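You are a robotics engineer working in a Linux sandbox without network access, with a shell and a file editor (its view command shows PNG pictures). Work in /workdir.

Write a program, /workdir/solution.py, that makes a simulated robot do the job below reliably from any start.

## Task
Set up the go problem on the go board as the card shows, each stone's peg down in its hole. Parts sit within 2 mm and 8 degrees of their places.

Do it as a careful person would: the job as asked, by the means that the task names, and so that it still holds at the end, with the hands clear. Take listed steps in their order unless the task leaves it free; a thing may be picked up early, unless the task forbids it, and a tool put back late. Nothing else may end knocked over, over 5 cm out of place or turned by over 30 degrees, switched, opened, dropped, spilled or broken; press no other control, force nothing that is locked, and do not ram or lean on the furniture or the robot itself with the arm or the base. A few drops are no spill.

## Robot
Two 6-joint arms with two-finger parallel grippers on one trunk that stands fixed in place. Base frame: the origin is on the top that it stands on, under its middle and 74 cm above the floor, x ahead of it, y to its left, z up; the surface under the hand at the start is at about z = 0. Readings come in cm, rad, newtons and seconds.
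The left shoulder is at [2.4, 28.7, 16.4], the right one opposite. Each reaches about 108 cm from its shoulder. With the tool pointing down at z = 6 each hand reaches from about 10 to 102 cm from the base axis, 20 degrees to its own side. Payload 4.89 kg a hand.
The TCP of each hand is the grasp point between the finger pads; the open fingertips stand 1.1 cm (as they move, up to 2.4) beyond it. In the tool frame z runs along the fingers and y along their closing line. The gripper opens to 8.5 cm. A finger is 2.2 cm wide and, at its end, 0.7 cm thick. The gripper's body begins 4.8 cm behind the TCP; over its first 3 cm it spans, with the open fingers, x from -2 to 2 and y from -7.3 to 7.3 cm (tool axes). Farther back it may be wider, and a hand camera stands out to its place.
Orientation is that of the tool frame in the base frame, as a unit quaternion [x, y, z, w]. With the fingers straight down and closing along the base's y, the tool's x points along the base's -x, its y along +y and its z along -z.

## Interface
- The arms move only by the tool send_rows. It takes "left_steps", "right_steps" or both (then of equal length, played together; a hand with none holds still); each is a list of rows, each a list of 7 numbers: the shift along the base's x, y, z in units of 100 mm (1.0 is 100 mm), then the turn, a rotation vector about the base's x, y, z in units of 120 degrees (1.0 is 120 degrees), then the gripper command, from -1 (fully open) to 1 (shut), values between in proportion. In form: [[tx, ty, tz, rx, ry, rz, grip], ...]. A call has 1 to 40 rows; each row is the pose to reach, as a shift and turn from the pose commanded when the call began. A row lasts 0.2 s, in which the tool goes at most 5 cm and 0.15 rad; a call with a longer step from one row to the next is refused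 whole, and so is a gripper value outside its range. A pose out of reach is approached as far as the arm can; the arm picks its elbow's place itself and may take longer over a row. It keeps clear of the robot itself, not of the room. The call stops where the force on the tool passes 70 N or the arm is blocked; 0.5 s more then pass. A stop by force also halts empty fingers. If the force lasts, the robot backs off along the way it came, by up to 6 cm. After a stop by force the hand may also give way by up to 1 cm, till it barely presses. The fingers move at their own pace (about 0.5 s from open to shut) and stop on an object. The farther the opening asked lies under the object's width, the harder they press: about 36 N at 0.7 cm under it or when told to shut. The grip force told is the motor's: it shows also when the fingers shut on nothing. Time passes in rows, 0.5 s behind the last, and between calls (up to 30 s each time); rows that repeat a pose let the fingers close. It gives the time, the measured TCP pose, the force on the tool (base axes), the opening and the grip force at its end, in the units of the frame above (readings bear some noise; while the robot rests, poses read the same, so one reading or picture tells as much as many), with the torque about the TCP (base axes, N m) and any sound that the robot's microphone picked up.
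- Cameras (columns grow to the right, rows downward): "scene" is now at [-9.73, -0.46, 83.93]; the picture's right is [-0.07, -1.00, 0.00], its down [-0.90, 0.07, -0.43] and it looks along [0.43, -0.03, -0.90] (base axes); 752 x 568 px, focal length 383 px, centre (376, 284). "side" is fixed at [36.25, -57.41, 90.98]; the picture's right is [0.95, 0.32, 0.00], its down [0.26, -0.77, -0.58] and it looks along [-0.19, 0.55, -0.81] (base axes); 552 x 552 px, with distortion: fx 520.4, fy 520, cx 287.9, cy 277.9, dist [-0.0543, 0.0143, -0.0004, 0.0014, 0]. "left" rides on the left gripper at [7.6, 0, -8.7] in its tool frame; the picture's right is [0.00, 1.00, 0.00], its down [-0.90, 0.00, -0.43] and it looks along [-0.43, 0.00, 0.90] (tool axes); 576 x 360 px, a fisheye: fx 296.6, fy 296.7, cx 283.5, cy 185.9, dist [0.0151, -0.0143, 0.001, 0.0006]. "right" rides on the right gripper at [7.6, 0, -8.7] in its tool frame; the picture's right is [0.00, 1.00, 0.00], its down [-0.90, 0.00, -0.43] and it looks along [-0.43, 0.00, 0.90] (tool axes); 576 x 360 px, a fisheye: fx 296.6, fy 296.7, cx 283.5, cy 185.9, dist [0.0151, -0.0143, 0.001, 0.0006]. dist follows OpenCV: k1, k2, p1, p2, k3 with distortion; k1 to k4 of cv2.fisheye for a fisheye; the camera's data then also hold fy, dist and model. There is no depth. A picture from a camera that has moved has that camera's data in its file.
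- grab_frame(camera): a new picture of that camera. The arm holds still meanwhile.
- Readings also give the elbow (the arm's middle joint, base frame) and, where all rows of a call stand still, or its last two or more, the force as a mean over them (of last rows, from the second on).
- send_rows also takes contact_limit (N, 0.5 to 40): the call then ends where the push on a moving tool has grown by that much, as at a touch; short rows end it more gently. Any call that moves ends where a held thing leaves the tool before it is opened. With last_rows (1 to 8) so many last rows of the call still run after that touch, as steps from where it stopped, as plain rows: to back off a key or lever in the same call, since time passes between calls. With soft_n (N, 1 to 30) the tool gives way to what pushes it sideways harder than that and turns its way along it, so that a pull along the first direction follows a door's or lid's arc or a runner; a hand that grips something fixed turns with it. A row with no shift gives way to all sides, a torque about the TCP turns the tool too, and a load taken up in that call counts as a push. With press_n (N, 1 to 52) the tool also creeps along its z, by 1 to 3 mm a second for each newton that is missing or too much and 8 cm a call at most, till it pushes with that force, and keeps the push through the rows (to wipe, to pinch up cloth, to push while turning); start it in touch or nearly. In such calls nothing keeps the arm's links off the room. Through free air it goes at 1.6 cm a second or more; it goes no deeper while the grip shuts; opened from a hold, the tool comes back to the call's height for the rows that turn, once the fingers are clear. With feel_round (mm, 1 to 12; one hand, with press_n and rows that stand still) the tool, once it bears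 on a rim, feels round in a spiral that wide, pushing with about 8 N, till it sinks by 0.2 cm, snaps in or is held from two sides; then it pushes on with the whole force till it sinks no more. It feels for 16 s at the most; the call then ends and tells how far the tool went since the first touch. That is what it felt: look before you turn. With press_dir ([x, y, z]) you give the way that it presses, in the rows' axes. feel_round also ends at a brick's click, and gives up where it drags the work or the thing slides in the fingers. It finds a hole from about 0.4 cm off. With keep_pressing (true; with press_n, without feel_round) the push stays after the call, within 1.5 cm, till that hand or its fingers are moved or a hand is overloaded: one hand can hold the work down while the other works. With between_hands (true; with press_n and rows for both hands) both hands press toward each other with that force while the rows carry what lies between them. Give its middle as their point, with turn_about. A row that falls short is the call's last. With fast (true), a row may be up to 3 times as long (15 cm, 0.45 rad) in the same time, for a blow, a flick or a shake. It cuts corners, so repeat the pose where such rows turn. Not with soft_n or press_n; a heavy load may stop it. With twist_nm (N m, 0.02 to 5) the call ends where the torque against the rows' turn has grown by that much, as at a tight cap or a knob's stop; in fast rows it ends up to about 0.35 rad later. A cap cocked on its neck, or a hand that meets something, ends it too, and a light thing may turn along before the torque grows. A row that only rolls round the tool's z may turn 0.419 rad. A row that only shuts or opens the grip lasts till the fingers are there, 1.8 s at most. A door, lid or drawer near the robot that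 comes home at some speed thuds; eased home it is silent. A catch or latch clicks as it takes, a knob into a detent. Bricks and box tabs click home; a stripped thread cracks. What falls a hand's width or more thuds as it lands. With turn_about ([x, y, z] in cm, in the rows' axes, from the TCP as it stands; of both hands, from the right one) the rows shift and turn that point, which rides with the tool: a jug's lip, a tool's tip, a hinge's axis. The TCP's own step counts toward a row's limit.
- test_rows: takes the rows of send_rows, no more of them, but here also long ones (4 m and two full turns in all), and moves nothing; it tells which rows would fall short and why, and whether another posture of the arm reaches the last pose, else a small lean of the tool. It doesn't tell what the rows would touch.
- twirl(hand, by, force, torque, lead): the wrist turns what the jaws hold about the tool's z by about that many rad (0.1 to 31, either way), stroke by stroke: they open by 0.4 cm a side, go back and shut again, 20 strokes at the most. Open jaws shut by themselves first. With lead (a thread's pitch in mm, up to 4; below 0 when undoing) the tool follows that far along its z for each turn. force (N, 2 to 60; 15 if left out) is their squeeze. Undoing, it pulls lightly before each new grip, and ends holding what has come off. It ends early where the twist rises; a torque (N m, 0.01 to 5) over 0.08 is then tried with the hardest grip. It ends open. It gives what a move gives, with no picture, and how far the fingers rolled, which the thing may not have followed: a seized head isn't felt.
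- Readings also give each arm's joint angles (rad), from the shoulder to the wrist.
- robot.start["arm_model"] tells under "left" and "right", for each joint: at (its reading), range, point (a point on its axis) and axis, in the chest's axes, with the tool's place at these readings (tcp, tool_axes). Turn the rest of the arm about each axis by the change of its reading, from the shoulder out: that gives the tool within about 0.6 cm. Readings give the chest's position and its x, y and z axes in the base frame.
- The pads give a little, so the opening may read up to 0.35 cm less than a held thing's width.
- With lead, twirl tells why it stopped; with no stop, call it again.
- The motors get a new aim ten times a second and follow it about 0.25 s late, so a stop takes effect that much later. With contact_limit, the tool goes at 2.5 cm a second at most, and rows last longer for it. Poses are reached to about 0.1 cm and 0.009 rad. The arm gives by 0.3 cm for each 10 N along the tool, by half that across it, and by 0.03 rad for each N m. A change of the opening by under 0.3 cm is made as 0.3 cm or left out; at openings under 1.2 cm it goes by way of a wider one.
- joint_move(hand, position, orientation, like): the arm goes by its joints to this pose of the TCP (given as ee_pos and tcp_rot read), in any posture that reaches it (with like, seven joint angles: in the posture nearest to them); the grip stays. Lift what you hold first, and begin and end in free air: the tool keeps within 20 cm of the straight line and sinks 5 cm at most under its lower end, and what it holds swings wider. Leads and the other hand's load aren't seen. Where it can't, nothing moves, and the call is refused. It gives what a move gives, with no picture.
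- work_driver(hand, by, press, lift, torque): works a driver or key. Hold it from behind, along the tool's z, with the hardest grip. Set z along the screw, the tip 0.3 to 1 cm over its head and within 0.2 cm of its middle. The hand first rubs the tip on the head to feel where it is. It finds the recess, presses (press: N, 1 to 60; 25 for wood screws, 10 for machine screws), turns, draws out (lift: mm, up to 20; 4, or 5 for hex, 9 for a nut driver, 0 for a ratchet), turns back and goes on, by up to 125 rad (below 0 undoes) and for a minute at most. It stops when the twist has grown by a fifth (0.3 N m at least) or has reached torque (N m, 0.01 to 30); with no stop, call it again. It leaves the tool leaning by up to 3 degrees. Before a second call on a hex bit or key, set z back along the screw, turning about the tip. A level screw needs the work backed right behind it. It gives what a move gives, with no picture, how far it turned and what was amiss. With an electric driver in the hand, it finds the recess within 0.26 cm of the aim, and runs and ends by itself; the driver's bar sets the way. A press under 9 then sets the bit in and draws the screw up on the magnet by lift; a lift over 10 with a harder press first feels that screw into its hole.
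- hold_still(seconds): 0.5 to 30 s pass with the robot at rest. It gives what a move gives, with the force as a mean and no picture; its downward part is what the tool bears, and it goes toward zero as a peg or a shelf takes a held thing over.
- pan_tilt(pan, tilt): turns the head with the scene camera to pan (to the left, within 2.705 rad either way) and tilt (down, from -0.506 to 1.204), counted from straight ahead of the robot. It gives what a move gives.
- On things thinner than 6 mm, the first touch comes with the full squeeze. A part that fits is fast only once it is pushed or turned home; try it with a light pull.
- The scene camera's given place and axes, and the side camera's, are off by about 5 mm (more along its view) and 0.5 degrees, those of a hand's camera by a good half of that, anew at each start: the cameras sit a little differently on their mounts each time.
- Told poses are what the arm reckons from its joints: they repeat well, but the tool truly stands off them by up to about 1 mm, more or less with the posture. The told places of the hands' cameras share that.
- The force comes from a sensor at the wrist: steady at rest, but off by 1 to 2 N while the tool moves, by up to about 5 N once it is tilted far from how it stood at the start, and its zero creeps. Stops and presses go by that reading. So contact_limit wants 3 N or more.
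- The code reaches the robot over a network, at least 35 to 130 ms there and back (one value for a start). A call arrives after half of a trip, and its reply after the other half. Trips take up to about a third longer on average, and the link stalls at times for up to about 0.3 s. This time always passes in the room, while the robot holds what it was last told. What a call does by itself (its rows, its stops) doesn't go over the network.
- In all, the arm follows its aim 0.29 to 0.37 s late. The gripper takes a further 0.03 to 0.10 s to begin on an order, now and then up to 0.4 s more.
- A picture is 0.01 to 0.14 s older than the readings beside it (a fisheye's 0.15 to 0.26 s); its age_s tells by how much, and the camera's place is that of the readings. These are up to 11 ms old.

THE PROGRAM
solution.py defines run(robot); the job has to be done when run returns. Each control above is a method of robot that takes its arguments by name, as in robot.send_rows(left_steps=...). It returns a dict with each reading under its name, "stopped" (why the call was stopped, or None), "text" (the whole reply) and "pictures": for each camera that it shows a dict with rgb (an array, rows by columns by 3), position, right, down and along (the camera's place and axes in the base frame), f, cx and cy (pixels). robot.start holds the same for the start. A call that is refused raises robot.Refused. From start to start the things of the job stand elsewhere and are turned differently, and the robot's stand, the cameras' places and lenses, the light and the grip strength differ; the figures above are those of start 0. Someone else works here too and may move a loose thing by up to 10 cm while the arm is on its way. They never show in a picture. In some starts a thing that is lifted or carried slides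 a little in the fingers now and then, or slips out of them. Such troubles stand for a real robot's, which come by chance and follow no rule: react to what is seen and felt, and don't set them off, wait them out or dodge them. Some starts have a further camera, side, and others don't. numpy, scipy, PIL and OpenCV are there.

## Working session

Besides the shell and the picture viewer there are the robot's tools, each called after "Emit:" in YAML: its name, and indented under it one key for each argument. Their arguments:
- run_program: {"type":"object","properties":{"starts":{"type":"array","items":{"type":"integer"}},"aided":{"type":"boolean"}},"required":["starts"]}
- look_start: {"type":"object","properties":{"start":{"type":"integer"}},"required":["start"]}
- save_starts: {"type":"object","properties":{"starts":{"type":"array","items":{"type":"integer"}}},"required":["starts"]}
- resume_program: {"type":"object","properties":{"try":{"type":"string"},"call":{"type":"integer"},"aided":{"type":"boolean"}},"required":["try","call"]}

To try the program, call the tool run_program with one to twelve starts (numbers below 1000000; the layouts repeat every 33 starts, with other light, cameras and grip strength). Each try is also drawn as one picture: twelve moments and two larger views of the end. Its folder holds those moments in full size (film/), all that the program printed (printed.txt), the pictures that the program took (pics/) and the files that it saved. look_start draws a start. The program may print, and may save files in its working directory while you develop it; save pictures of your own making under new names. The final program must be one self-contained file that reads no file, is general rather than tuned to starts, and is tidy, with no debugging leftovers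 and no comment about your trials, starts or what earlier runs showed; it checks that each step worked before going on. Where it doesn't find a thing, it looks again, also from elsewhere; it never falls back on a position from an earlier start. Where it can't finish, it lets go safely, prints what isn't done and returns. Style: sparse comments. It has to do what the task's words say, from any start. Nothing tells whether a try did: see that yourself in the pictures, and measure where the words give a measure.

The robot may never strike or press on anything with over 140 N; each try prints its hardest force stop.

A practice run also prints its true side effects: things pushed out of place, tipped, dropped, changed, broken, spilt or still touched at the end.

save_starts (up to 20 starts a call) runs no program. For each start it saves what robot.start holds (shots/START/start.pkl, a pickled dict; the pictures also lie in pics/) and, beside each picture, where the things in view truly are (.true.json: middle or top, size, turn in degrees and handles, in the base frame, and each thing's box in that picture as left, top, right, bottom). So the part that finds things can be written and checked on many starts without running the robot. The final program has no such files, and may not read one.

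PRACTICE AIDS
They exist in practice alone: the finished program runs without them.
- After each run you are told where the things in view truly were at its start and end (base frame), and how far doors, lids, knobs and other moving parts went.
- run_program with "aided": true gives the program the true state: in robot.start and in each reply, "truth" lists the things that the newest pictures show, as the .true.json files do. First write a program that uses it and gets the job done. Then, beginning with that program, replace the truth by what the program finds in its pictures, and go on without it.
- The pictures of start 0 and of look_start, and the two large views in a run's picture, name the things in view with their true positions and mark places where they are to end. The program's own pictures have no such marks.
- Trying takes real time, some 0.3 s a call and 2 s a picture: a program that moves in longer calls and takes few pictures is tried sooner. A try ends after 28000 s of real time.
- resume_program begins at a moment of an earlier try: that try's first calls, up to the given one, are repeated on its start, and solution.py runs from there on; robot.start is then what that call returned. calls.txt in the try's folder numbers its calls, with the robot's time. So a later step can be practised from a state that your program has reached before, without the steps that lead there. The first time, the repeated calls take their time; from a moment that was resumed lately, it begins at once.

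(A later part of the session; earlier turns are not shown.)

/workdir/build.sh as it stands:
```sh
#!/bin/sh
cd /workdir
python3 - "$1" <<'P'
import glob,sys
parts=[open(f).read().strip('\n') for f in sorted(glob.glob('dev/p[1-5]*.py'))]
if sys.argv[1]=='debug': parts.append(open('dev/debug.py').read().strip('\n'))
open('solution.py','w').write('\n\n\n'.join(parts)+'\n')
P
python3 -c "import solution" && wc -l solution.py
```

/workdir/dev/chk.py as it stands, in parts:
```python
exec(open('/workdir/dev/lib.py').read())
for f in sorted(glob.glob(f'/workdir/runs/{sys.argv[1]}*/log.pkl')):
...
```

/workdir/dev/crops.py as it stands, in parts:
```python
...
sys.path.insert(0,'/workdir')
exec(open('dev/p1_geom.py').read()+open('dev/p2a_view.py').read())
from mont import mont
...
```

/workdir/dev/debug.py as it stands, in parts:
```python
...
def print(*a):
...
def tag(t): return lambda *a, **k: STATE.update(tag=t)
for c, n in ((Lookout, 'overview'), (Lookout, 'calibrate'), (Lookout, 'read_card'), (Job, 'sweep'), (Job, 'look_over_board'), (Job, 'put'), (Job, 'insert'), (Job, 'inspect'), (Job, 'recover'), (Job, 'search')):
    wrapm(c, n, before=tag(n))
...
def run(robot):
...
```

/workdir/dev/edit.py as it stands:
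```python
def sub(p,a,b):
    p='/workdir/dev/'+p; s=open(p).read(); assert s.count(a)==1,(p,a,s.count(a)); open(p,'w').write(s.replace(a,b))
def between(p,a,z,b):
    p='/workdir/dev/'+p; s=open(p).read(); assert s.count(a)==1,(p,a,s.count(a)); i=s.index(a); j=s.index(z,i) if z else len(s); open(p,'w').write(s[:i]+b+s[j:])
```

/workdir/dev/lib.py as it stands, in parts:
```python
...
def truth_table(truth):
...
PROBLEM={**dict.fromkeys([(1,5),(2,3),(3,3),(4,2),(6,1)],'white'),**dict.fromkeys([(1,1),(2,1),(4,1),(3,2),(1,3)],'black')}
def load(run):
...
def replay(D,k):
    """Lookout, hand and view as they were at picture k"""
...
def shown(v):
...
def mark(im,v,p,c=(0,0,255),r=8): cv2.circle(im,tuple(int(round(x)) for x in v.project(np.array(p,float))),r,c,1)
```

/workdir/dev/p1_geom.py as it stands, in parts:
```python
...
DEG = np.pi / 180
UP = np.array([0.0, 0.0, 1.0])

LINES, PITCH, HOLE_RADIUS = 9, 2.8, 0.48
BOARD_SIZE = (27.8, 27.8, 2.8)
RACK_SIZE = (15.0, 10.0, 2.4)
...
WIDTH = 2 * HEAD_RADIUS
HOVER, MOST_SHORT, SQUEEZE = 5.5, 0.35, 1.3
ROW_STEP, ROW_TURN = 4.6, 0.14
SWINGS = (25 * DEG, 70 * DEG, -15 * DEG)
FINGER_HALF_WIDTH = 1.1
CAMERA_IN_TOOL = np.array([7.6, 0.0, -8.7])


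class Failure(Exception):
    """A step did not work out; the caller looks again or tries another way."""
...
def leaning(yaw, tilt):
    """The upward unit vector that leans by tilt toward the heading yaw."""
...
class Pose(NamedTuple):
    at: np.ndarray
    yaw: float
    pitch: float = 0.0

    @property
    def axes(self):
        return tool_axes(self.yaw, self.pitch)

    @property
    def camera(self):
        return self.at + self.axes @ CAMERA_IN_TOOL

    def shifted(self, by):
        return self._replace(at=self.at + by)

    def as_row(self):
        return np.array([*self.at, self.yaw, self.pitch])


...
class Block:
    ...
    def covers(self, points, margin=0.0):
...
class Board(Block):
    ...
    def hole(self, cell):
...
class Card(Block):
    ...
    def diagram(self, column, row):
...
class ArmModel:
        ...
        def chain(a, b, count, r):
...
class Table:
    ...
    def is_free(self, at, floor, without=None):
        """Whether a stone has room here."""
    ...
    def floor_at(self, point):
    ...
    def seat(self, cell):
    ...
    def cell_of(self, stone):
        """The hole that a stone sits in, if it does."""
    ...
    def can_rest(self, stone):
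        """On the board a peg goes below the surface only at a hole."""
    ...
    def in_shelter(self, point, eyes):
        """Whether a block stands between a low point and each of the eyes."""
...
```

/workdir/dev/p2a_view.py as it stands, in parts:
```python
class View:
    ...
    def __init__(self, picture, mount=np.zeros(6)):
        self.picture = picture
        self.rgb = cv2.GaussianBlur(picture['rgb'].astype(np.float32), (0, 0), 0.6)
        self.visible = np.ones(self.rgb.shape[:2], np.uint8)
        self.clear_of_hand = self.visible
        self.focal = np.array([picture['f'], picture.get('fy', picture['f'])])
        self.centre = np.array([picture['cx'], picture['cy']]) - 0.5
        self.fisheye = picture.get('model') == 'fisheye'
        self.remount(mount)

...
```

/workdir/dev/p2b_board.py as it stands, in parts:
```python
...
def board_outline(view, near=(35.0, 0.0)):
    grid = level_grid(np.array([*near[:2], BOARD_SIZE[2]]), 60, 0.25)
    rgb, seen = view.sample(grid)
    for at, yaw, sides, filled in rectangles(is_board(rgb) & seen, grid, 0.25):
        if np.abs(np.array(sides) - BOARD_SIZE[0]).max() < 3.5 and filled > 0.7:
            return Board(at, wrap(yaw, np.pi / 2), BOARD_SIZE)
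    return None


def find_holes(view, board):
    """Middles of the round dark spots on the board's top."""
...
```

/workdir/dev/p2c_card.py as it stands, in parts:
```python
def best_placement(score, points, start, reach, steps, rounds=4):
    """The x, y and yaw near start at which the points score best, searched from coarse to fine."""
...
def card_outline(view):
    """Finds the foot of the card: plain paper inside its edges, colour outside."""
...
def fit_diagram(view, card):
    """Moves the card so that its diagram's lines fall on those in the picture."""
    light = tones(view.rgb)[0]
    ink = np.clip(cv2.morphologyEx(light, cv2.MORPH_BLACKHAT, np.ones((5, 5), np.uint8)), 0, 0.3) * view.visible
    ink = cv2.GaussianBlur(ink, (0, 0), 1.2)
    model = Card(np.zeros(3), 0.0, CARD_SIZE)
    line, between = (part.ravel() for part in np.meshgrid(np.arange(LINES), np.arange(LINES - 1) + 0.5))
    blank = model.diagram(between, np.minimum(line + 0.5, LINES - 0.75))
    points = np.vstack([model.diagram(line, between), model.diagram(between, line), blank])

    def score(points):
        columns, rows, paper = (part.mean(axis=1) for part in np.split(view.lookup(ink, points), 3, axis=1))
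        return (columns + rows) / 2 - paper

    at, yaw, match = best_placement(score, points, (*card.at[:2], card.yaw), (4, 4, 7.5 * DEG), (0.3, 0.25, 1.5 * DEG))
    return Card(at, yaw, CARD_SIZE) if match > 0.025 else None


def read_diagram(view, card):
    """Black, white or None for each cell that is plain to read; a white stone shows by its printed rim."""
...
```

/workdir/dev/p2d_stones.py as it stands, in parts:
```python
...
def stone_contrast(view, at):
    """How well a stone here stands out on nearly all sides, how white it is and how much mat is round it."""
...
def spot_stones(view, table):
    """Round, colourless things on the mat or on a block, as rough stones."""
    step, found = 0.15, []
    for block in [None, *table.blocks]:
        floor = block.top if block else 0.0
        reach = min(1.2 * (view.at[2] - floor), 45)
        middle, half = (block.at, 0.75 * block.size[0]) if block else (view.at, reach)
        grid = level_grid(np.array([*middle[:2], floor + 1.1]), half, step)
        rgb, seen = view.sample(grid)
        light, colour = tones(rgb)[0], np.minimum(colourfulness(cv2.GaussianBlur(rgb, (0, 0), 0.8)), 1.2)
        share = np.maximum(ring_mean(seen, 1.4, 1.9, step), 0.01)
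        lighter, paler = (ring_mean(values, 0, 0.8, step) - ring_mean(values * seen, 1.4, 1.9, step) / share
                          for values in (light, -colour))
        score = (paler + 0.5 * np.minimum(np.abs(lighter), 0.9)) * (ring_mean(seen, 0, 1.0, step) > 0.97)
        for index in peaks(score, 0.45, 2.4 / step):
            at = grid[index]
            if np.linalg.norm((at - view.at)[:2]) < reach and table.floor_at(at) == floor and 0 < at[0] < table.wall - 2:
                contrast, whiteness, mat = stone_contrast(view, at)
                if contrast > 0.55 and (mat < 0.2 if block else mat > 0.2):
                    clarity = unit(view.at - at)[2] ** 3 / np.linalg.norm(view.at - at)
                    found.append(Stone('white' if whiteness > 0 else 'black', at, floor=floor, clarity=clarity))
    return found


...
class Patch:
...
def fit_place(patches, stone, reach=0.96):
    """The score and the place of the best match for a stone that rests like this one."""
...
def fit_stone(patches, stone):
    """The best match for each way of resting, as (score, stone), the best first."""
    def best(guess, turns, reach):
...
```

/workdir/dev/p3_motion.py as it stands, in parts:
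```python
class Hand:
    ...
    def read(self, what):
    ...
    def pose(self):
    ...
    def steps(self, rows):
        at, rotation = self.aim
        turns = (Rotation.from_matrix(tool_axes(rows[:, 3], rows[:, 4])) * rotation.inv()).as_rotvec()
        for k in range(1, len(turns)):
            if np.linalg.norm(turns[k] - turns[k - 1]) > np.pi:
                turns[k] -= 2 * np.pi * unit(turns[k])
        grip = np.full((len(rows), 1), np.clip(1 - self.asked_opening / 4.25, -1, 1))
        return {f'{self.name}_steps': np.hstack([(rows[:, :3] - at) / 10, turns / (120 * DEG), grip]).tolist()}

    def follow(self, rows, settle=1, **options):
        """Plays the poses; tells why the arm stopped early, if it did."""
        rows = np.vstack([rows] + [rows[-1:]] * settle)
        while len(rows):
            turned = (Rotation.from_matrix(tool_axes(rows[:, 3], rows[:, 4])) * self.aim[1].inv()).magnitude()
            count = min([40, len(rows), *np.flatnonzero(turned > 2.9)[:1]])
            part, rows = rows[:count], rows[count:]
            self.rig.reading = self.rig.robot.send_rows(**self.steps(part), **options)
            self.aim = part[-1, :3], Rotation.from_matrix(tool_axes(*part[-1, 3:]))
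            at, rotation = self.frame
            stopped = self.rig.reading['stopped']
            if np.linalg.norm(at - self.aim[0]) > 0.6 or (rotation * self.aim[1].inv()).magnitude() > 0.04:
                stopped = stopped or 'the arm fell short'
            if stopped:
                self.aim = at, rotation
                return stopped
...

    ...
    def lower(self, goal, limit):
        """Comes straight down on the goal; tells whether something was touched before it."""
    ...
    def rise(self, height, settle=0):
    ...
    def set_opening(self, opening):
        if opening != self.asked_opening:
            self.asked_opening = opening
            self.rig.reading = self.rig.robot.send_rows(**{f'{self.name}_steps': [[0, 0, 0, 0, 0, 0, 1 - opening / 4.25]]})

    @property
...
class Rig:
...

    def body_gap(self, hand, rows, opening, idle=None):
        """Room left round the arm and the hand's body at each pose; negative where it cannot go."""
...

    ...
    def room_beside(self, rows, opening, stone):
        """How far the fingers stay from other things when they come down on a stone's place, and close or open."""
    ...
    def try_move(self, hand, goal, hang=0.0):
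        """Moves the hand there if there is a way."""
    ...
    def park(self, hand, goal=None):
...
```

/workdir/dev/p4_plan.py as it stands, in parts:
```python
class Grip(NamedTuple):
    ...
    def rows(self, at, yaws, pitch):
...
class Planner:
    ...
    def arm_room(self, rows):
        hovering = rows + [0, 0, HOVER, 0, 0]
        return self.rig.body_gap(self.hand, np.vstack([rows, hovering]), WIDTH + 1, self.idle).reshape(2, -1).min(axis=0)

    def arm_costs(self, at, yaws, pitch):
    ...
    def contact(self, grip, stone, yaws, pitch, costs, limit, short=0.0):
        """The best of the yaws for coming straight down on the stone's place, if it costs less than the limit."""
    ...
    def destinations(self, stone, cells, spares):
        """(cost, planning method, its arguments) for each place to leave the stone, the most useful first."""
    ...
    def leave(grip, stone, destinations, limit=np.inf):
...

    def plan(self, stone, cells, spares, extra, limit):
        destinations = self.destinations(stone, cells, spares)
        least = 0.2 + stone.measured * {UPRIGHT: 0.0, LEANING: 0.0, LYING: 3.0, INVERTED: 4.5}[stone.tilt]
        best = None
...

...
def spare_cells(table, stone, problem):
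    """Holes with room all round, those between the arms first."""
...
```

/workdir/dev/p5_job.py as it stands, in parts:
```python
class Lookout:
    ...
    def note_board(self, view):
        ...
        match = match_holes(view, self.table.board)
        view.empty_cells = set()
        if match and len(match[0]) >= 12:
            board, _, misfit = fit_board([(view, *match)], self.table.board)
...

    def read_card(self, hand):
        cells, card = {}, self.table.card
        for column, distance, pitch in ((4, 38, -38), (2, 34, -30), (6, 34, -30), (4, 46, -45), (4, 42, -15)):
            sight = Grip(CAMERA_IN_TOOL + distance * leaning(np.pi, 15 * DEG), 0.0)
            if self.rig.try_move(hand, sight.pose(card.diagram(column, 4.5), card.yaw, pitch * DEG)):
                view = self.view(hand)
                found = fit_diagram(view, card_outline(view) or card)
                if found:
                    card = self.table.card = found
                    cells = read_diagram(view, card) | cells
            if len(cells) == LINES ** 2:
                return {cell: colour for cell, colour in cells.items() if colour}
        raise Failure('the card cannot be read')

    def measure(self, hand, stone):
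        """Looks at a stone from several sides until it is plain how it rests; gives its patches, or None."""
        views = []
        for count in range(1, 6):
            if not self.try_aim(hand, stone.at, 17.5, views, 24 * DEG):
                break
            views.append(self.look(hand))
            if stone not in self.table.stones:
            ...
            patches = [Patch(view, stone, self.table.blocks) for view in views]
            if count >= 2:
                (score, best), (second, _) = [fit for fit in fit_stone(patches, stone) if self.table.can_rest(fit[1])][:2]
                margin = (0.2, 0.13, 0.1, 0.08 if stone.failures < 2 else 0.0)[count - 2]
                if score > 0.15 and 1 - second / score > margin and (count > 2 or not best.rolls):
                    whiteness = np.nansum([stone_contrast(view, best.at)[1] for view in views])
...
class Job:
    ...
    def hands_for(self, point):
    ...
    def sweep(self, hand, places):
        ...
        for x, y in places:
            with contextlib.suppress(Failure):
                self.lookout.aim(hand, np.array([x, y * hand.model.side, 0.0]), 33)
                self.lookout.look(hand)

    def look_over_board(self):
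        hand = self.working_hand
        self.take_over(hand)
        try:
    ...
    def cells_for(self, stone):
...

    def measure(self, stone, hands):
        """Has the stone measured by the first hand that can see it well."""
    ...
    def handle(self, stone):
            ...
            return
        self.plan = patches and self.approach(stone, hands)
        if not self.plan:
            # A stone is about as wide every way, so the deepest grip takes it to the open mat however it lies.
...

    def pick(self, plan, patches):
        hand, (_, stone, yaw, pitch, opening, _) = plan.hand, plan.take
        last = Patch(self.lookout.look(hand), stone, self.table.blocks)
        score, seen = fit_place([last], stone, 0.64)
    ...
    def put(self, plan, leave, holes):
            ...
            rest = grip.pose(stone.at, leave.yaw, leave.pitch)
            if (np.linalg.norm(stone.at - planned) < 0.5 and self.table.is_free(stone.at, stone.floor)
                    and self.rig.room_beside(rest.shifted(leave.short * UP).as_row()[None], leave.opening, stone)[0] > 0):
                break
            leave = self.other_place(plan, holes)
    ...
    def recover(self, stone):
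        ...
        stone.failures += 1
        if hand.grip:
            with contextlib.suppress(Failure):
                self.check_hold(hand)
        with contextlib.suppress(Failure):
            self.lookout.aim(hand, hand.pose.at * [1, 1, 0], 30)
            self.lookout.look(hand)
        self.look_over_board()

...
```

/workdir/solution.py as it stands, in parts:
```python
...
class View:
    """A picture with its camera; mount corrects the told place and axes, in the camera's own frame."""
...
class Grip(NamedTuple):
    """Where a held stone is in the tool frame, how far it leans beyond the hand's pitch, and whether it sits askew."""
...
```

View /tmp/a.png

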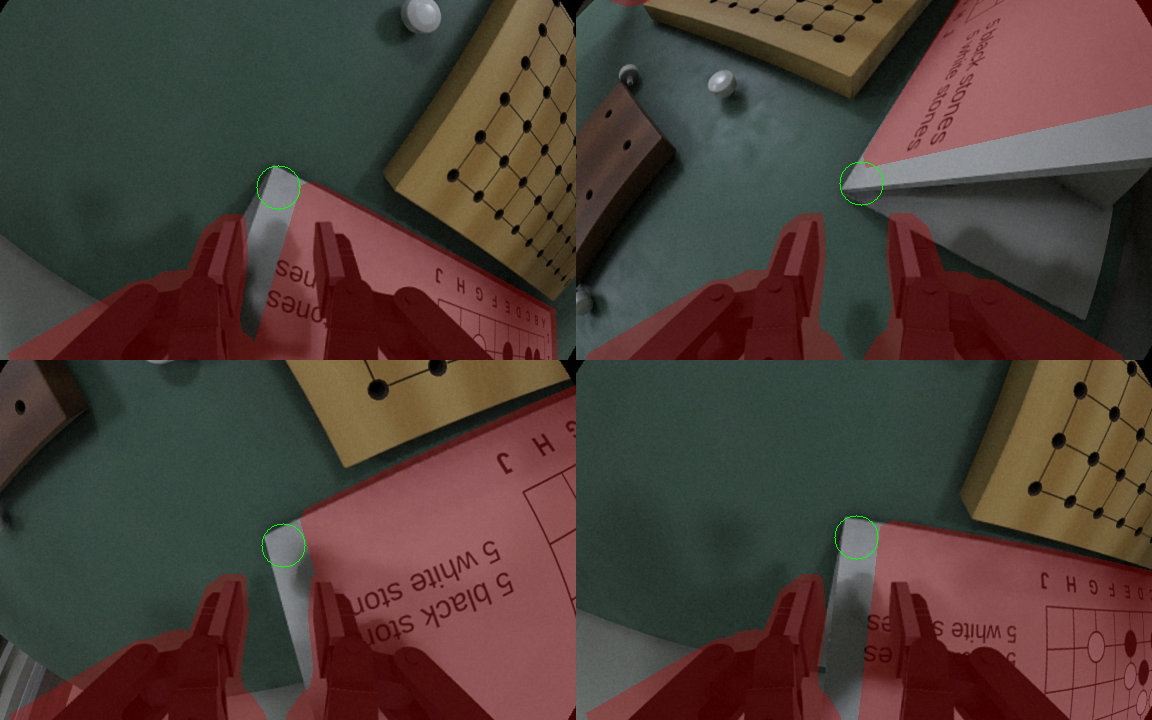

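```bash
cd /workdir; cat > /tmp/a.py <<'E'
exec(open('/workdir/dev/lib.py').read())
ims=[];keep=[]
for f in sorted(glob.glob('/workdir/runs/01[367]_*/log.pkl')):
    D=pickle.load(open(f,'rb')); run=f.split('/')[-2]
    tc=next(truth_table(l['truth']).card for l in D['log'] if truth_table(l['truth']).card)
    for k,l in enumerate(D['log']):
        if l['tag']=='read_card':
            lo,h,v=replay(D,k); c0=lo.table.card; c1=card_outline(v); c2=fit_diagram(v,c1 or c0)
            e=lambda c: 'None' if c is None else '%5.1f %5.1f %4.1f'%(*(c.at-tc.at)[:2],(c.yaw-tc.yaw)/DEG)
            cells=read_diagram(v,c2) if c2 else {}
            print(run,k,'prior',e(c0),'| outline',e(c1),'| diagram',e(c2),'|',len(cells),sum(PROBLEM.get(c)!=x for c,x in cells.items()))
            keep.append((run,k,v.picture,v.visible,(c0.at,c0.yaw),(tc.at,tc.yaw)))
            if run.endswith('113'):
                im=shown(v)
                for c in itertools.product((0,8),repeat=2): mark(im,v,c2.diagram(*c),(0,255,0),4)
                ims.append(cv2.resize(im,None,fx=1.5,fy=1.5,interpolation=cv2.INTER_CUBIC))
pickle.dump(keep,open('/tmp/cards.pkl','wb'))
cv2.imwrite('/tmp/a.png',np.vstack(ims))
E
python3 /tmp/a.py
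```

```text
013_start0 1 prior   0.8  -1.4 -0.5 | outline   0.2  -0.3  0.0 | diagram   0.1  -0.3  0.2 | 80 0
013_start0 2 prior   0.1  -0.3  0.2 | outline   0.2  -0.3 -0.5 | diagram   0.1  -0.2  0.3 | 79 0
013_start10 1 prior   0.4  -1.2  0.0 | outline   0.0  -0.1 -0.5 | diagram  -0.3  -0.2 -0.1 | 80 0
013_start10 2 prior  -0.3  -0.2 -0.1 | outline   0.0  -0.1 -1.0 | diagram  -0.3  -0.2 -0.2 | 79 0
013_start14 1 prior   0.5   0.7 -0.0 | outline  -0.1   0.2 -0.0 | diagram  -0.2  -0.1 -0.2 | 80 0
013_start14 2 prior  -0.2  -0.1 -0.2 | outline  -0.1   0.2 -0.0 | diagram  -0.2   0.0 -0.2 | 79 0
013_start6 1 prior   0.5  -0.5 -0.5 | outline   0.1  -0.7 -1.0 | diagram  -0.1  -0.6 -0.4 | 80 0
013_start6 2 prior  -0.1  -0.6 -0.4 | outline  -0.0  -0.7 -1.5 | diagram  -0.2  -0.6 -0.6 | 79 0
016_start15 1 prior   0.4   1.1  0.5 | outline   0.4   0.1  0.0 | diagram   0.2   0.0  0.6 | 80 0
016_start15 2 prior   0.2   0.0  0.6 | outline   0.2   0.1  0.0 | diagram   0.2   0.0  0.4 | 79 0
016_start19 1 prior   0.8   0.6  0.5 | outline   0.0   0.1  0.5 | diagram  -0.0   0.1  0.7 | 80 0
016_start19 2 prior  -0.0   0.1  0.7 | outline   0.2   0.2 -0.5 | diagram   0.0   0.2  0.6 | 78 0
016_start19 3 prior   0.0   0.2  0.6 | outline   0.0   0.2  0.5 | diagram   0.0   0.2  0.7 | 79 0
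016_start22 1 prior  -0.2  -0.2  0.0 | outline   0.0  -0.2 -1.0 | diagram   0.1  -0.2 -0.6 | 79 0
016_start22 2 prior   0.1  -0.2 -0.6 | outline   0.2  -0.2 -1.5 | diagram   0.1  -0.2 -0.2 | 79 0
016_start23 1 prior   1.2  -0.9 -0.5 | outline   0.3  -0.1 -0.5 | diagram   0.1  -0.1 -0.5 | 81 0
016_start28 1 prior  -0.9  -0.7  0.0 | outline   0.0   0.1 -0.5 | diagram  -0.0  -0.2 -0.5 | 80 0
016_start28 2 prior  -0.0  -0.2 -0.5 | outline   0.0   0.1 -1.0 | diagram  -0.1  -0.2 -0.4 | 79 0
016_start29 1 prior   0.6   0.1  0.5 | outline  -0.4   0.3 -0.5 | diagram  -0.6   0.3 -0.5 | 80 0
016_start29 2 prior  -0.6   0.3 -0.5 | outline  -0.2   0.5 -0.5 | diagram  -0.4   0.3 -0.1 | 79 0
016_start32 1 prior   0.5   0.3  0.0 | outline   0.3  -0.2 -1.0 | diagram   0.1  -0.3 -0.4 | 80 0
016_start32 2 prior   0.1  -0.3 -0.4 | outline   0.3  -0.2 -1.0 | diagram   0.1  -0.2 -0.2 | 79 0
016_start42 1 prior   0.2  -0.2  0.0 | outline  -0.4  -0.0 -0.5 | diagram  -0.4  -0.1 -0.3 | 80 0
016_start42 2 prior  -0.4  -0.1 -0.3 | outline  -0.4  -0.0 -0.5 | diagram  -0.4  -0.1 -0.1 | 79 0
016_start49 1 prior  -0.8   0.7  0.5 | outline  -0.2  -0.4  0.0 | diagram  -0.3  -0.3  0.0 | 80 0
016_start49 2 prior  -0.3  -0.3  0.0 | outline  -0.2  -0.1 -0.5 | diagram  -0.3  -0.1  0.1 | 79 0
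016_start54 1 prior   0.4  -0.3  0.0 | outline   0.6  -0.1 -0.5 | diagram   0.4  -0.2  0.1 | 79 0
016_start54 2 prior   0.4  -0.2  0.1 | outline   0.6  -0.1  0.0 | diagram   0.3  -0.1  0.4 | 79 0
016_start59 1 prior   0.8   0.5  0.0 | outline  -0.1   0.1 -1.0 | diagram  -0.2   0.1 -0.2 | 81 0
016_start64 1 prior   1.0  -0.3  0.5 | outline   0.5   0.2 -0.5 | diagram   0.4   0.1  0.1 | 80 0
016_start64 2 prior   0.4   0.1  0.1 | outline   0.3   0.4 -0.5 | diagram   0.3   0.2  0.3 | 79 0
017_start105 1 prior  -0.0  -0.8 -0.0 | outline   0.1   0.5 -1.0 | diagram   0.1   0.3 -0.8 | 80 0
017_start105 2 prior   0.1   0.3 -0.8 | outline   0.1   0.5 -1.0 | diagram  -0.0   0.2 -0.8 | 79 0
017_start108 2 prior  -0.4   0.1  0.0 | outline   0.4  -0.4  0.0 | diagram   0.4  -0.4 -0.2 | 80 0
017_start108 3 prior   0.4  -0.4 -0.2 | outline   0.6  -0.2 -0.5 | diagram   0.4  -0.3 -0.3 | 79 0
017_start109 1 prior   1.7   0.8  1.0 | outline   0.2  -0.3 -0.5 | diagram   0.1  -0.3  0.3 | 81 0
017_start113 1 prior  -0.5  -0.6  1.0 | outline   0.7  -0.2  0.5 | diagram   0.4  -0.1  0.7 | 80 0
017_start113 2 prior   0.4  -0.1  0.7 | outline   0.5  -0.0  0.5 | diagram   0.2   2.9  0.9 | 79 14
017_start114 1 prior  -1.5   0.9  1.0 | outline  -0.4  -0.1  0.0 | diagram  -0.3  -0.0  0.6 | 80 0
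017_start114 2 prior  -0.3  -0.0  0.6 | outline  -0.2   0.1 -0.5 | diagram  -0.3   0.0  0.4 | 79 0
017_start118 1 prior   0.0  -0.1  1.0 | outline   0.2   0.2  0.5 | diagram   0.2   0.3  1.1 | 80 0
017_start118 2 prior   0.2   0.3  1.1 | outline   0.2   0.4  0.5 | diagram   0.0   0.3  0.7 | 79 0
017_start120 1 prior   1.0  -0.5 -0.5 | outline   0.0   0.1 -0.5 | diagram  -0.3  -0.1 -0.3 | 81 0
017_start122 1 prior  -0.5  -0.1 -0.5 | outline  -0.1   0.0 -0.5 | diagram  -0.3  -0.0 -0.3 | 80 0
017_start122 2 prior  -0.3  -0.0 -0.3 | outline  -0.1   0.0 -1.0 | diagram  -0.2  -0.0 -0.2 | 79 0
017_start125 1 prior   0.2  -0.6 -1.0 | outline   0.2  -0.1 -0.5 | diagram   0.1  -0.1 -0.3 | 80 0
017_start125 2 prior   0.1  -0.1 -0.3 | outline   0.0  -0.1 -0.5 | diagram  -0.1  -0.1 -0.3 | 79 0
017_start127 1 prior  -1.1  -0.9  0.5 | outline   0.0  -0.1 -0.5 | diagram   0.2  -0.2 -0.1 | 80 0
017_start127 2 prior   0.2  -0.2 -0.1 | outline   0.2  -0.1 -0.5 | diagram   0.2  -0.2 -0.1 | 79 0
017_start129 1 prior  -1.1   0.7  0.0 | outline   0.2  -0.2 -0.5 | diagram   0.2  -0.3  0.1 | 80 0
017_start129 2 prior   0.2  -0.3  0.1 | outline   0.0  -0.2 -0.5 | diagram   0.1  -0.3  0.1 | 79 0
017_start130 1 prior   0.1  -0.3  0.5 | outline   0.5  -0.2 -0.5 | diagram   0.4  -0.3 -0.1 | 80 0
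017_start130 2 prior   0.4  -0.3 -0.1 | outline   0.5  -0.2 -1.0 | diagram   0.4  -0.2 -0.1 | 79 0
```

View /tmp/a.png

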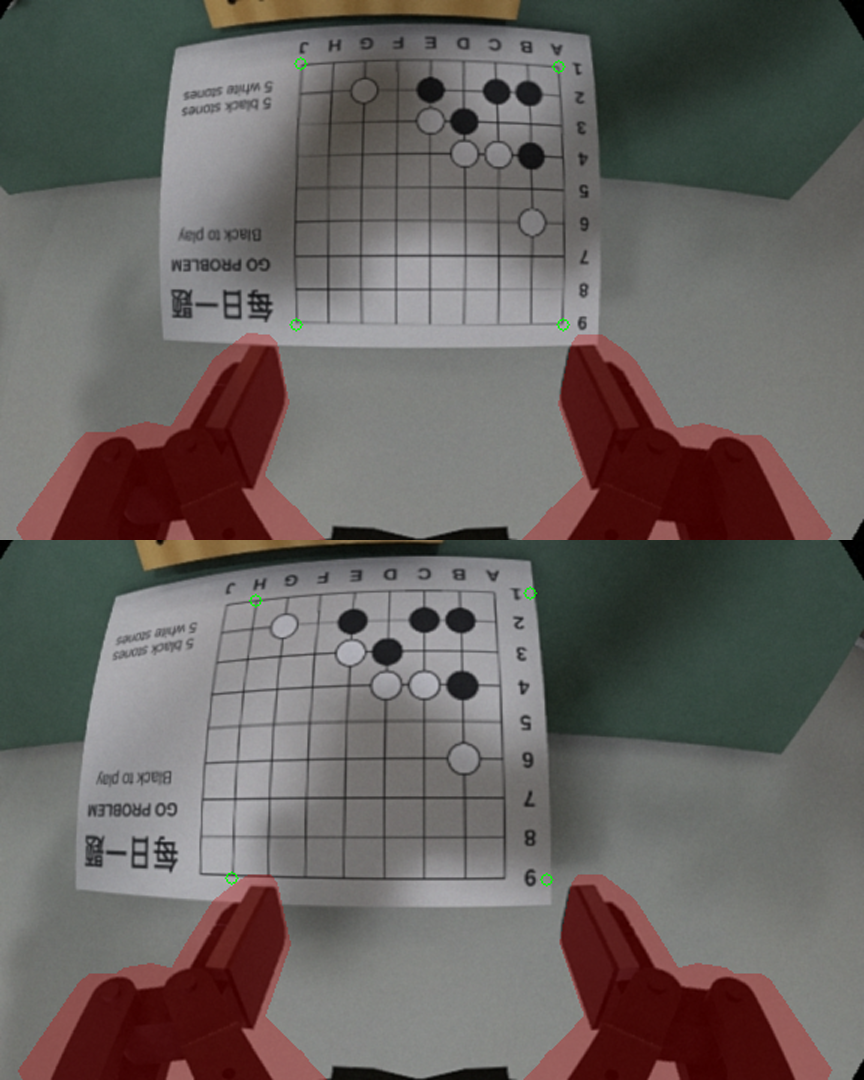

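```bash
cd /workdir; cat > /tmp/e.py <<'E'
exec(open('/workdir/dev/edit.py').read())
sub('p2c_card.py','''    """Moves the card so that its diagram's lines fall on those in the picture."""''','''    """Moves the card, by under half a square, so that its diagram's lines fall on those in the picture."""''')
sub('p2c_card.py','''    at, yaw, match = best_placement(score, points, (*card.at[:2], card.yaw), (4, 4, 7.5 * DEG), (0.3, 0.25, 1.5 * DEG))
''','''    at, yaw, match = best_placement(score, points, (*card.at[:2], card.yaw), (1.2, 1, 3 * DEG), (0.2, 0.2, DEG))
''')
between('p5_job.py','''    def read_card(self, hand):''','''    def measure(self, hand, stone):''','''    def read_card(self, hand):
        """The problem's stones by cell, once two views agree and between them show every cell."""
        readings = []
        for column, distance, pitch in ((4, 38, -38), (2, 34, -30), (6, 34, -30), (4, 46, -45), (4, 42, -15)):
            sight = Grip(CAMERA_IN_TOOL + distance * leaning(np.pi, 15 * DEG), 0.0)
            card = self.table.card
            if not self.rig.try_move(hand, sight.pose(card.diagram(column, 4.5), card.yaw, pitch * DEG)):
                continue
            view = self.view(hand)
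            outline = card_outline(view)
            card = outline and fit_diagram(view, outline)
            if not card:
                continue
            self.table.card, new = card, read_diagram(view, card)
            for old in readings:
                if old | new == new | old and len(old | new) == LINES ** 2:
                    return {cell: colour for cell, colour in (old | new).items() if colour}
            readings.append(new)
        raise Failure('the card cannot be read')

''')
sub('p2d_stones.py','''            if np.linalg.norm((at - view.at)[:2]) < reach and table.floor_at(at) == floor and 0 < at[0] < table.wall - 2:
''','''            in_the_open = 0 < at[0] < table.wall - 2 and not table.card.covers(at, 0.3)
            if in_the_open and np.linalg.norm((at - view.at)[:2]) < reach and table.floor_at(at) == floor:
''')
sub('p5_job.py','if score > 0.15 and 1 - second','if score > 0.22 and 1 - second')
sub('p5_job.py','''            return
        self.plan = patches and''','''            return
        if not patches and not stone.failures:
            raise Failure('it is not plain how the stone lies')
        self.plan = patches and''')
sub('p3_motion.py','''            self.rig.reading = self.rig.robot.send_rows(**self.steps(part), **options)
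''','''            self.rig.send(**self.steps(part), **options)
''')
sub('p3_motion.py','''            self.asked_opening = opening
            self.rig.reading = self.rig.robot.send_rows(**{f'{self.name}_steps': [[0, 0, 0, 0, 0, 0, 1 - opening / 4.25]]})
''','''            self.asked_opening = opening
            self.rig.send(**{f'{self.name}_steps': [[0, 0, 0, 0, 0, 0, self.grip_command]]})
''')
sub('p3_motion.py','''        grip = np.full((len(rows), 1), np.clip(1 - self.asked_opening / 4.25, -1, 1))
''','''        grip = np.full((len(rows), 1), self.grip_command)
''')
sub('p3_motion.py','''    @property
    def frame(self):''','''    @property
    def grip_command(self):
        return float(np.clip(1 - 2 * self.asked_opening / FULL_OPENING, -1, 1))

    @property
    def frame(self):''')
sub('p1_geom.py','FINGER_HALF_WIDTH = 1.1','FINGER_HALF_WIDTH, FULL_OPENING = 1.1, 8.5')
sub('p3_motion.py','''    def body_gap(self, hand''','''    def send(self, **arguments):
        try:
            self.reading = self.robot.send_rows(**arguments)
        except self.robot.Refused as refusal:
            raise Failure(f'a move was refused ({refusal})') from refusal

    def body_gap(self, hand''')
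sub('p5_job.py','''            if hand.grip:
                hand.lower(hand.pose.shifted((1.5 - hand.pose.at[2]) * UP), 4)
                hand.set_opening(WIDTH + 1.1)
                hand.rise(HOVER)
            with contextlib.suppress(Failure):
                self.rig.park(hand)
''','''            with contextlib.suppress(Failure):
                if hand.grip:
                    hand.lower(hand.pose.shifted((1.5 - hand.pose.at[2]) * UP), 4)
                    hand.set_opening(WIDTH + 1.1)
                    hand.rise(HOVER)
                self.rig.park(hand)
''')
E
python3 /tmp/e.py && ./build.sh; cat > /tmp/a.py <<'E'
exec(open('/workdir/dev/lib.py').read())
import collections
R=collections.defaultdict(list); E=[]
for run,k,pic,vis,c0,tc in pickle.load(open('/tmp/cards.pkl','rb')):
    v=View(pic); v.visible=vis; c=fit_diagram(v,card_outline(v)); cells=read_diagram(v,c); R[run].append(cells)
    E.append([*(c.at-tc[0])[:2],(c.yaw-tc[1])/DEG,len(cells),sum(PROBLEM.get(c)!=x for c,x in cells.items())])
E=np.array(E); print(E.min(0),E.max(0))
print({r[4:]:(len(L),any(a|b==b|a and len(a|b)==81 for a,b in itertools.combinations(L,2))) for r,L in R.items()})
print(collections.Counter(c for L in R.values() for x in L for c in itertools.product(range(9),repeat=2) if c not in x))
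E
python3 /tmp/a.py; grep -h " fits " runs/01[367]_*/events.txt | sed 's/.*fits [0-9]*://; s/ .*//' | sort -n | head -12 | tr '\n' ' '; echo; awk 'length>120' solution.py | wc -l
```

```text
1721 solution.py
[-0.6  -0.56 -0.88 78.    0.  ] [ 0.39  0.36  1.   81.    0.  ]
{'start0': (2, True), 'start10': (2, True), 'start14': (2, True), 'start6': (2, True), 'start15': (2, True), 'start19': (3, True), 'start22': (2, True), 'start23': (1, False), 'start28': (2, True), 'start29': (2, True), 'start32': (2, True), 'start42': (2, True), 'start49': (2, True), 'start54': (2, True), 'start59': (1, False), 'start64': (2, True), 'start105': (2, True), 'start108': (2, True), 'start109': (1, False), 'start113': (2, True), 'start114': (2, True), 'start118': (2, True), 'start120': (1, False), 'start122': (2, True), 'start125': (2, True), 'start127': (2, True), 'start129': (2, True), 'start130': (2, True)}
Counter({(6, 8): 24, (7, 8): 24, (0, 8): 15, (8, 8): 12, (1, 8): 1, (2, 8): 1})
0.18 0.19 0.25 0.29 0.30 0.30 0.31 0.32 0.32 0.33 0.33 0.34 
23
```

```bash
cd /workdir; awk 'length>120 {print FILENAME":"FNR": "$0}' dev/p[1-5]*.py; python3 -m pyflakes solution.py 2>&1 | head; python3 - <<'E'
import re,ast
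s=open('/workdir/solution.py').read(); t=ast.parse(s); names=set()
for n in ast.walk(t):
    if isinstance(n,(ast.FunctionDef,ast.ClassDef)): names.add(n.name)
    if isinstance(n,ast.Name) and isinstance(n.ctx,ast.Store): names.add(n.id)
    if isinstance(n,ast.Attribute) and isinstance(n.ctx,ast.Store): names.add(n.attr)
    if isinstance(n,ast.arg): names.add(n.arg)
print([n for n in names if len(re.findall(r'\b'+n+r'\b',s))<2])
E
```

```text
dev/p1_geom.py:214:     corners = [(1.1, half, tip - 3.8), (1.9, half + 2.4, tip - 5.2), (2.0, 6.6, -6.5), (2.0, 0.5, -6.5), (1.6, half, tip - 5.0)]
dev/p1_geom.py:225:                        + [(0, (half + 1.9 + knuckle) / 2, tip / 2 - 6.0, 1.5), (0, knuckle, -6.7, 1.7), (0, 2.0, -7.5, 2.8)])
dev/p1_geom.py:227:     extras = [(2.0, 0, -10.6, 2.2), (8.2, 0, -9.8, 2.2), (5.2, 0, -11.2, 1.4), (-4.7, 0, -9.6, 2.2), (-4.7, 0, -11.2, 2.2)]
dev/p1_geom.py:296:         root = [chain(self.base * [1, 1, 0], self.base * [1, 1, 0.1], 2, 7.6), chain(self.base - 9 * UP, self.base + UP, 3, 6.4),
dev/p1_geom.py:305: MAST = np.array([(-1, 0, 1, 5.8), (4.5, 0, 8, 3.2), (0, 0, 8, 3.6)] + [(-0.12 * z, 0, z, 2.6) for z in range(12, 84, 4)])
dev/p2b_board.py:32:     kernel = np.clip((outer - radius) / step + 0.5, 0, 1) * (np.clip((radius - inner) / step + 0.5, 0, 1) if inner else 1)
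dev/p2c_card.py:6:         xs, ys, yaws = (middle + np.arange(-round(r / s), round(r / s) + 1) * s for middle, r, s in zip(best, reach, steps))
dev/p2d_stones.py:107:             cv2.fillConvexPoly(mask, cv2.convexHull(np.round((points + self.SHAPE_HALF) * 4 + 1.5).astype(np.int32)), 255)
dev/p2d_stones.py:139:         return max((fit_place(patches, replace(guess, yaw=guess.yaw + by * DEG), reach) for by in turns), key=lambda fit: fit[0])
dev/p4_plan.py:75:         return self.rig.body_gap(self.hand, np.vstack([rows, hovering]), WIDTH + 1, self.idle).reshape(2, -1).min(axis=0)
dev/p4_plan.py:173:             take = self.contact(grip, stone, yaws, pitch, extra + cost + penalties + repeats, limit - max(least, 3 * grip.askew))
dev/p5_job.py:31:         costs = (0.1 * np.abs(wrist[:-1] - wrist[-1]) + 0.2 * np.abs(rows[:, 4]) + 1.5 * np.abs(np.arccos(rays[:, 2]) - slant)
dev/p5_job.py:36:         return any(self.rig.try_move(hand, Pose(row[:3], *row[3:])) for row in rows[usable][np.argsort(costs[usable])][:8])
dev/p5_job.py:162:                 (score, best), (second, _) = [fit for fit in fit_stone(patches, stone) if self.table.can_rest(fit[1])][:2]
dev/p5_job.py:167:                     stone.tilt, stone.yaw, stone.measured, stone.cell = best.tilt, best.yaw, True, self.table.cell_of(best)
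dev/p5_job.py:271:             return (stone.failures + 3 * (not stray) + 6 * (not stray and not self.cells_for(stone)) + 1.5 * (stone.sightings < 2)
dev/p5_job.py:272:                     + 0.5 * (self.hands_for(stone.at)[0] is not working) - 0.01 * np.linalg.norm(working.model.base - stone.at))
dev/p5_job.py:274:         return min((stone for stone in self.loose if stone.failures < 6 and (stone.colour in wanted or self.table.board.covers(stone.at))),
dev/p5_job.py:326:         if stone not in self.table.stones or stone.measured and (score < 0.1 or np.linalg.norm(seen.at - stone.at) > 0.35):
dev/p5_job.py:361:         places = planner.destinations(stone, self.cells_for(stone), spare_cells(self.table, stone, self.problem)) if holes else []
dev/p5_job.py:383:                     and self.rig.room_beside(rest.shifted(leave.short * UP).as_row()[None], leave.opening, stone)[0] > 0):
dev/p5_job.py:402:         """Lowers the peg into its hole. On the hole's rim it follows the rim's push; beside it, it tries again nearby."""
dev/p5_job.py:493:             print('Not done:', ', '.join(f'{self.problem[cell]} on {"ABCDEFGHJ"[cell[0]]}{cell[1] + 1}' for cell in self.open_cells))
python3.13: No module named pyflakes
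[]
```

```bash
cd /workdir; cp solution.py /tmp/before.py; cat > /tmp/e.py <<'E'
exec(open('/workdir/dev/edit.py').read())
g='p1_geom.py'
sub(g,'''(1.9, half + 2.4, tip - 5.2), (2.0, 6.6, -6.5), (2.0, 0.5, -6.5), (1.6, half, tip - 5.0)]''','''(1.9, half + 2.4, tip - 5.2), (2.0, 6.6, -6.5),
               (2.0, 0.5, -6.5), (1.6, half, tip - 5.0)]''')
sub(g,'''                       + [(0, (half + 1.9 + knuckle) / 2, tip / 2 - 6.0, 1.5), (0, knuckle, -6.7, 1.7), (0, 2.0, -7.5, 2.8)])
''','''                       + [(0, (half + 1.9 + knuckle) / 2, tip / 2 - 6.0, 1.5)]
                       + [(0, knuckle, -6.7, 1.7), (0, 2.0, -7.5, 2.8)])
''')
sub(g,'''    extras = [(2.0, 0, -10.6, 2.2), (8.2, 0, -9.8, 2.2), (5.2, 0, -11.2, 1.4), (-4.7, 0, -9.6, 2.2), (-4.7, 0, -11.2, 2.2)]
    return np.vstack([linkage, linkage * [1, -1, 1, 1], body, extras])''','''    camera = [(2.0, 0, -10.6, 2.2), (8.2, 0, -9.8, 2.2), (5.2, 0, -11.2, 1.4)]
    rear = [(-4.7, 0, -9.6, 2.2), (-4.7, 0, -11.2, 2.2)]
    return np.vstack([linkage, linkage * [1, -1, 1, 1], body, camera, rear])''')
sub(g,'''self.base * [1, 1, 0.1], 2, 7.6), chain(self.base - 9 * UP, self.base + UP, 3, 6.4),
''','''self.base * [1, 1, 0.1], 2, 7.6),
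                chain(self.base - 9 * UP, self.base + UP, 3, 6.4),
''')
sub(g,'''MAST = np.array([(-1, 0, 1, 5.8), (4.5, 0, 8, 3.2), (0, 0, 8, 3.6)] + [(-0.12 * z, 0, z, 2.6) for z in range(12, 84, 4)])


''','')
sub(g,'''CAMERA_IN_TOOL = np.array([7.6, 0.0, -8.7])
''','''CAMERA_IN_TOOL = np.array([7.6, 0.0, -8.7])
MAST_SPHERES = np.array([(-1, 0, 1, 5.8), (4.5, 0, 8, 3.2), (0, 0, 8, 3.6),
                         *((-0.12 * z, 0, z, 2.6) for z in range(12, 84, 4))])
''')
sub(g,'''HOVER, MOST_SHORT, SQUEEZE = 5.5, 0.35, 1.3
ROW_STEP, ROW_TURN = 4.6, 0.14
SWINGS = (25 * DEG, 70 * DEG, -15 * DEG)
''','''SQUEEZE, AJAR = 1.3, WIDTH + 1.1
HOVER, MOST_SHORT = 5.5, 0.35
ROW_STEP, ROW_TURN = 4.6, 0.14
PARKING_SWINGS = (25 * DEG, 70 * DEG, -15 * DEG)
''')
import re
for p in ('p3_motion.py','p4_plan.py','p5_job.py'):
    p='/workdir/dev/'+p; s=open(p).read()
    s=re.sub(r'\bMAST\b','MAST_SPHERES',s); s=re.sub(r'\bSWINGS\b','PARKING_SWINGS',s); s=s.replace('WIDTH + 1.1','AJAR'); open(p,'w').write(s)
sub('p2a_view.py','''        self.clear_of_hand = self.visible
''','''        self.clear_of_hand = self.visible
        self.empty_cells = set()
''')
sub('p5_job.py','''        view.empty_cells = set()
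''','')
sub('p2b_board.py','''    kernel = np.clip((outer - radius) / step + 0.5, 0, 1) * (np.clip((radius - inner) / step + 0.5, 0, 1) if inner else 1)
''','''    kernel = np.clip((outer - radius) / step + 0.5, 0, 1)
    if inner:
        kernel *= np.clip((radius - inner) / step + 0.5, 0, 1)
''')
sub('p2c_card.py','''        xs, ys, yaws = (middle + np.arange(-round(r / s), round(r / s) + 1) * s for middle, r, s in zip(best, reach, steps))
''','''        counts = np.round(reach / steps)
        xs, ys, yaws = (middle + np.arange(-n, n + 1) * step for middle, n, step in zip(best, counts, steps))
''')
sub('p2d_stones.py','''            cv2.fillConvexPoly(mask, cv2.convexHull(np.round((points + self.SHAPE_HALF) * 4 + 1.5).astype(np.int32)), 255)
''','''            hull = cv2.convexHull(np.round((points + self.SHAPE_HALF) * 4 + 1.5).astype(np.int32))
            cv2.fillConvexPoly(mask, hull, 255)
''')
sub('p2d_stones.py','''        return max((fit_place(patches, replace(guess, yaw=guess.yaw + by * DEG), reach) for by in turns), key=lambda fit: fit[0])
''','''        turned = (replace(guess, yaw=guess.yaw + by * DEG) for by in turns)
        return max((fit_place(patches, each, reach) for each in turned), key=lambda fit: fit[0])
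''')
sub('p4_plan.py','''        hovering = rows + [0, 0, HOVER, 0, 0]
        return self.rig.body_gap(self.hand, np.vstack([rows, hovering]), WIDTH + 1, self.idle).reshape(2, -1).min(axis=0)
''','''        low_and_high = np.vstack([rows, rows + [0, 0, HOVER, 0, 0]])
        return self.rig.body_gap(self.hand, low_and_high, WIDTH + 1, self.idle).reshape(2, -1).min(axis=0)
''')
sub('p4_plan.py','''            take = self.contact(grip, stone, yaws, pitch, extra + cost + penalties + repeats, limit - max(least, 3 * grip.askew))
''','''            costs = extra + cost + penalties + repeats
            take = self.contact(grip, stone, yaws, pitch, costs, limit - max(least, 3 * grip.askew))
''')
sub('p4_plan.py','''    def plan(self, stone, cells, spares, extra, limit):
''','''    def plan(self, stone, cells, spares, extra, limit):
        """The cheapest plan under the limit; approaches that were already made to this stone cost more."""
''')
j='p5_job.py'
sub(j,'''        costs = (0.1 * np.abs(wrist[:-1] - wrist[-1]) + 0.2 * np.abs(rows[:, 4]) + 1.5 * np.abs(np.arccos(rays[:, 2]) - slant)
                 + 1.0 * self.table.in_shelter(point - 0.8 * UP, eyes))''','''        costs = (0.1 * np.abs(wrist[:-1] - wrist[-1]) + 0.2 * np.abs(rows[:, 4])
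                 + 1.5 * np.abs(np.arccos(rays[:, 2]) - slant) + self.table.in_shelter(point - 0.8 * UP, eyes))''')
sub(j,'''        return any(self.rig.try_move(hand, Pose(row[:3], *row[3:])) for row in rows[usable][np.argsort(costs[usable])][:8])
''','''        ranked = rows[usable][np.argsort(costs[usable])]
        return any(self.rig.try_move(hand, Pose(row[:3], *row[3:])) for row in ranked[:8])
''')
between(j,'''            if count >= 2:
''','''        return None


class Job''','''            if count == 1:
                continue
            fits = [fit for fit in fit_stone(patches, stone) if self.table.can_rest(fit[1])]
            (score, best), (second, _) = fits[:2]
            margin = (0.2, 0.13, 0.1, 0.08 if stone.failures < 2 else 0.0)[count - 2]
            if score > 0.22 and 1 - second / score > margin and (count > 2 or not best.rolls):
                whiteness = np.nansum([stone_contrast(view, best.at)[1] for view in views])
                stone.colour = 'white' if whiteness > 0 else 'black' if whiteness < 0 else stone.colour
                stone.tilt, stone.yaw, stone.measured = best.tilt, best.yaw, True
                stone.cell = self.table.cell_of(best)
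                stone.at = self.table.seat(stone.cell) if stone.cell else best.at
                return patches
''')
between(j,'''            return (stone.failures + 3 * (not stray)''','''    def measure(self, stone, hands)''','''            urgency = 0 if stray else 3 if self.cells_for(stone) else 9
            return (urgency + stone.failures + 1.5 * (stone.sightings < 2)
                    + 0.5 * (self.hands_for(stone.at)[0] is not working)
                    - 0.01 * np.linalg.norm(working.model.base - stone.at))

        stones = [stone for stone in self.loose if stone.colour in wanted or self.table.board.covers(stone.at)]
        return min((stone for stone in stones if stone.failures < 6), key=rank, default=None)

''')
sub(j,'''        if stone not in self.table.stones or stone.measured and (score < 0.1 or np.linalg.norm(seen.at - stone.at) > 0.35):
''','''        moved = stone.measured and (score < 0.1 or np.linalg.norm(seen.at - stone.at) > 0.35)
        if moved or stone not in self.table.stones:
''')
sub(j,'''    def pick(self, plan, patches):
''','''    def pick(self, plan, patches):
        """Takes the stone under the hand, once a last look shows it still there."""
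''')
sub(j,'''        places = planner.destinations(stone, self.cells_for(stone), spare_cells(self.table, stone, self.problem)) if holes else []
''','''        spares = spare_cells(self.table, stone, self.problem)
        places = planner.destinations(stone, self.cells_for(stone), spares) if holes else []
''')
sub(j,'''            if (np.linalg.norm(stone.at - planned) < 0.5 and self.table.is_free(stone.at, stone.floor)
                    and self.rig.room_beside(rest.shifted(leave.short * UP).as_row()[None], leave.opening, stone)[0] > 0):
''','''            room = self.rig.room_beside(rest.shifted(leave.short * UP).as_row()[None], leave.opening, stone)[0]
            if room > 0 and np.linalg.norm(stone.at - planned) < 0.5 and self.table.is_free(stone.at, stone.floor):
''')
sub(j,'''"""Lowers the peg into its hole. On the hole's rim it follows the rim's push; beside it, it tries again nearby."""''','''"""Lowers the peg into its hole: on the rim it follows the rim's push, beside it it tries again nearby."""''')
sub(j,'''            print('Not done:', ', '.join(f'{self.problem[cell]} on {"ABCDEFGHJ"[cell[0]]}{cell[1] + 1}' for cell in self.open_cells))
''','''            names = (f'{self.problem[column, row]} on {LETTERS[column]}{row + 1}' for column, row in self.open_cells)
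            print(f'Not done: {", ".join(names)}.')
''')
sub(g,'LINES, PITCH, HOLE_RADIUS = 9, 2.8, 0.48\n',"LETTERS = 'ABCDEFGHJ'\nLINES, PITCH, HOLE_RADIUS = len(LETTERS), 2.8, 0.48\n")
s=open('/workdir/dev/lib.py').read().replace('MAST[','MAST_SPHERES['); open('/workdir/dev/lib.py','w').write(s)
E
python3 /tmp/e.py && ./build.sh && awk 'length>120 {print FILENAME":"FNR": "$0}' dev/p[1-5]*.py; sed -n '/^class Job/,$p' dev/p5_job.py | sed -n '/def recover/,$p'
```

```text
1743 solution.py
    def recover(self, stone):
        """Looks round the place of a mishap."""
        hand = self.working_hand
        stone.failures += 1
        if hand.grip:
            with contextlib.suppress(Failure):
                self.check_hold(hand)
        with contextlib.suppress(Failure):
            self.lookout.aim(hand, hand.pose.at * [1, 1, 0], 30)
            self.lookout.look(hand)
        self.look_over_board()

    def work(self):
        self.prepare()
        inspections = 0
        for _ in range(50):
            stone = self.next_stone()
            try:
                if self.working_hand.grip:
                    self.put(self.plan, self.other_place(self.plan, holes=False), holes=False)
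                elif self.missing() and self.surveys < 7 and not (stone and self.cells_for(stone)):
                    self.search()
                elif stone and (self.open_cells or stone.failures < 2):
                    try:
                        self.handle(stone)
                    except Failure as failure:
                        print(f'Trying again: {failure}.')
                        self.recover(stone)
                elif self.open_cells or inspections == 3:
                    return
                else:
                    inspections += 1
                    self.inspect()
                    if not self.open_cells and not self.next_stone():
                        return
            except Failure as failure:
                print(f'Trying again: {failure}.')

    def finish(self):
        for hand in sorted(self.rig.hands, key=lambda hand: hand.pose.at[2]):
            with contextlib.suppress(Failure):
                if hand.grip:
                    hand.lower(hand.pose.shifted((1.5 - hand.pose.at[2]) * UP), 4)
                    hand.set_opening(AJAR)
                    hand.rise(HOVER)
                self.rig.park(hand)
        if self.problem is None:
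            print('Not done: the card was not read.')
        elif self.open_cells:
            names = (f'{self.problem[column, row]} on {LETTERS[column]}{row + 1}' for column, row in self.open_cells)
            print(f'Not done: {", ".join(names)}.')
        else:
            print(f'All {len(self.problem)} stones are in their holes.')


def run(robot):
    job = Job(robot)
    try:
        job.work()
    except Failure as failure:
        print(f'Stopping: {failure}.')
    finally:
        job.finish()
```

```bash
cd /workdir; ls runs/017_start127 runs/017_start127/film | head -40; ./build.sh; grep -n -i -e truth -e debug -e pickle -e 'open(' solution.py; md5sum solution.py
```

```text
runs/017_start127:
calls.txt
events.txt
film
film.png
log.pkl
pics
printed.txt
solution.py

runs/017_start127/film:
00_0s.png
01_19s.png
02_45s.png
03_85s.png
04_108s.png
05_138s.png
06_173s.png
07_220s.png
08_272s.png
09_376s.png
10_468s.png
11_561s.png
1743 solution.py
36a2bb7c1568911390e85477895eff26  solution.py
```

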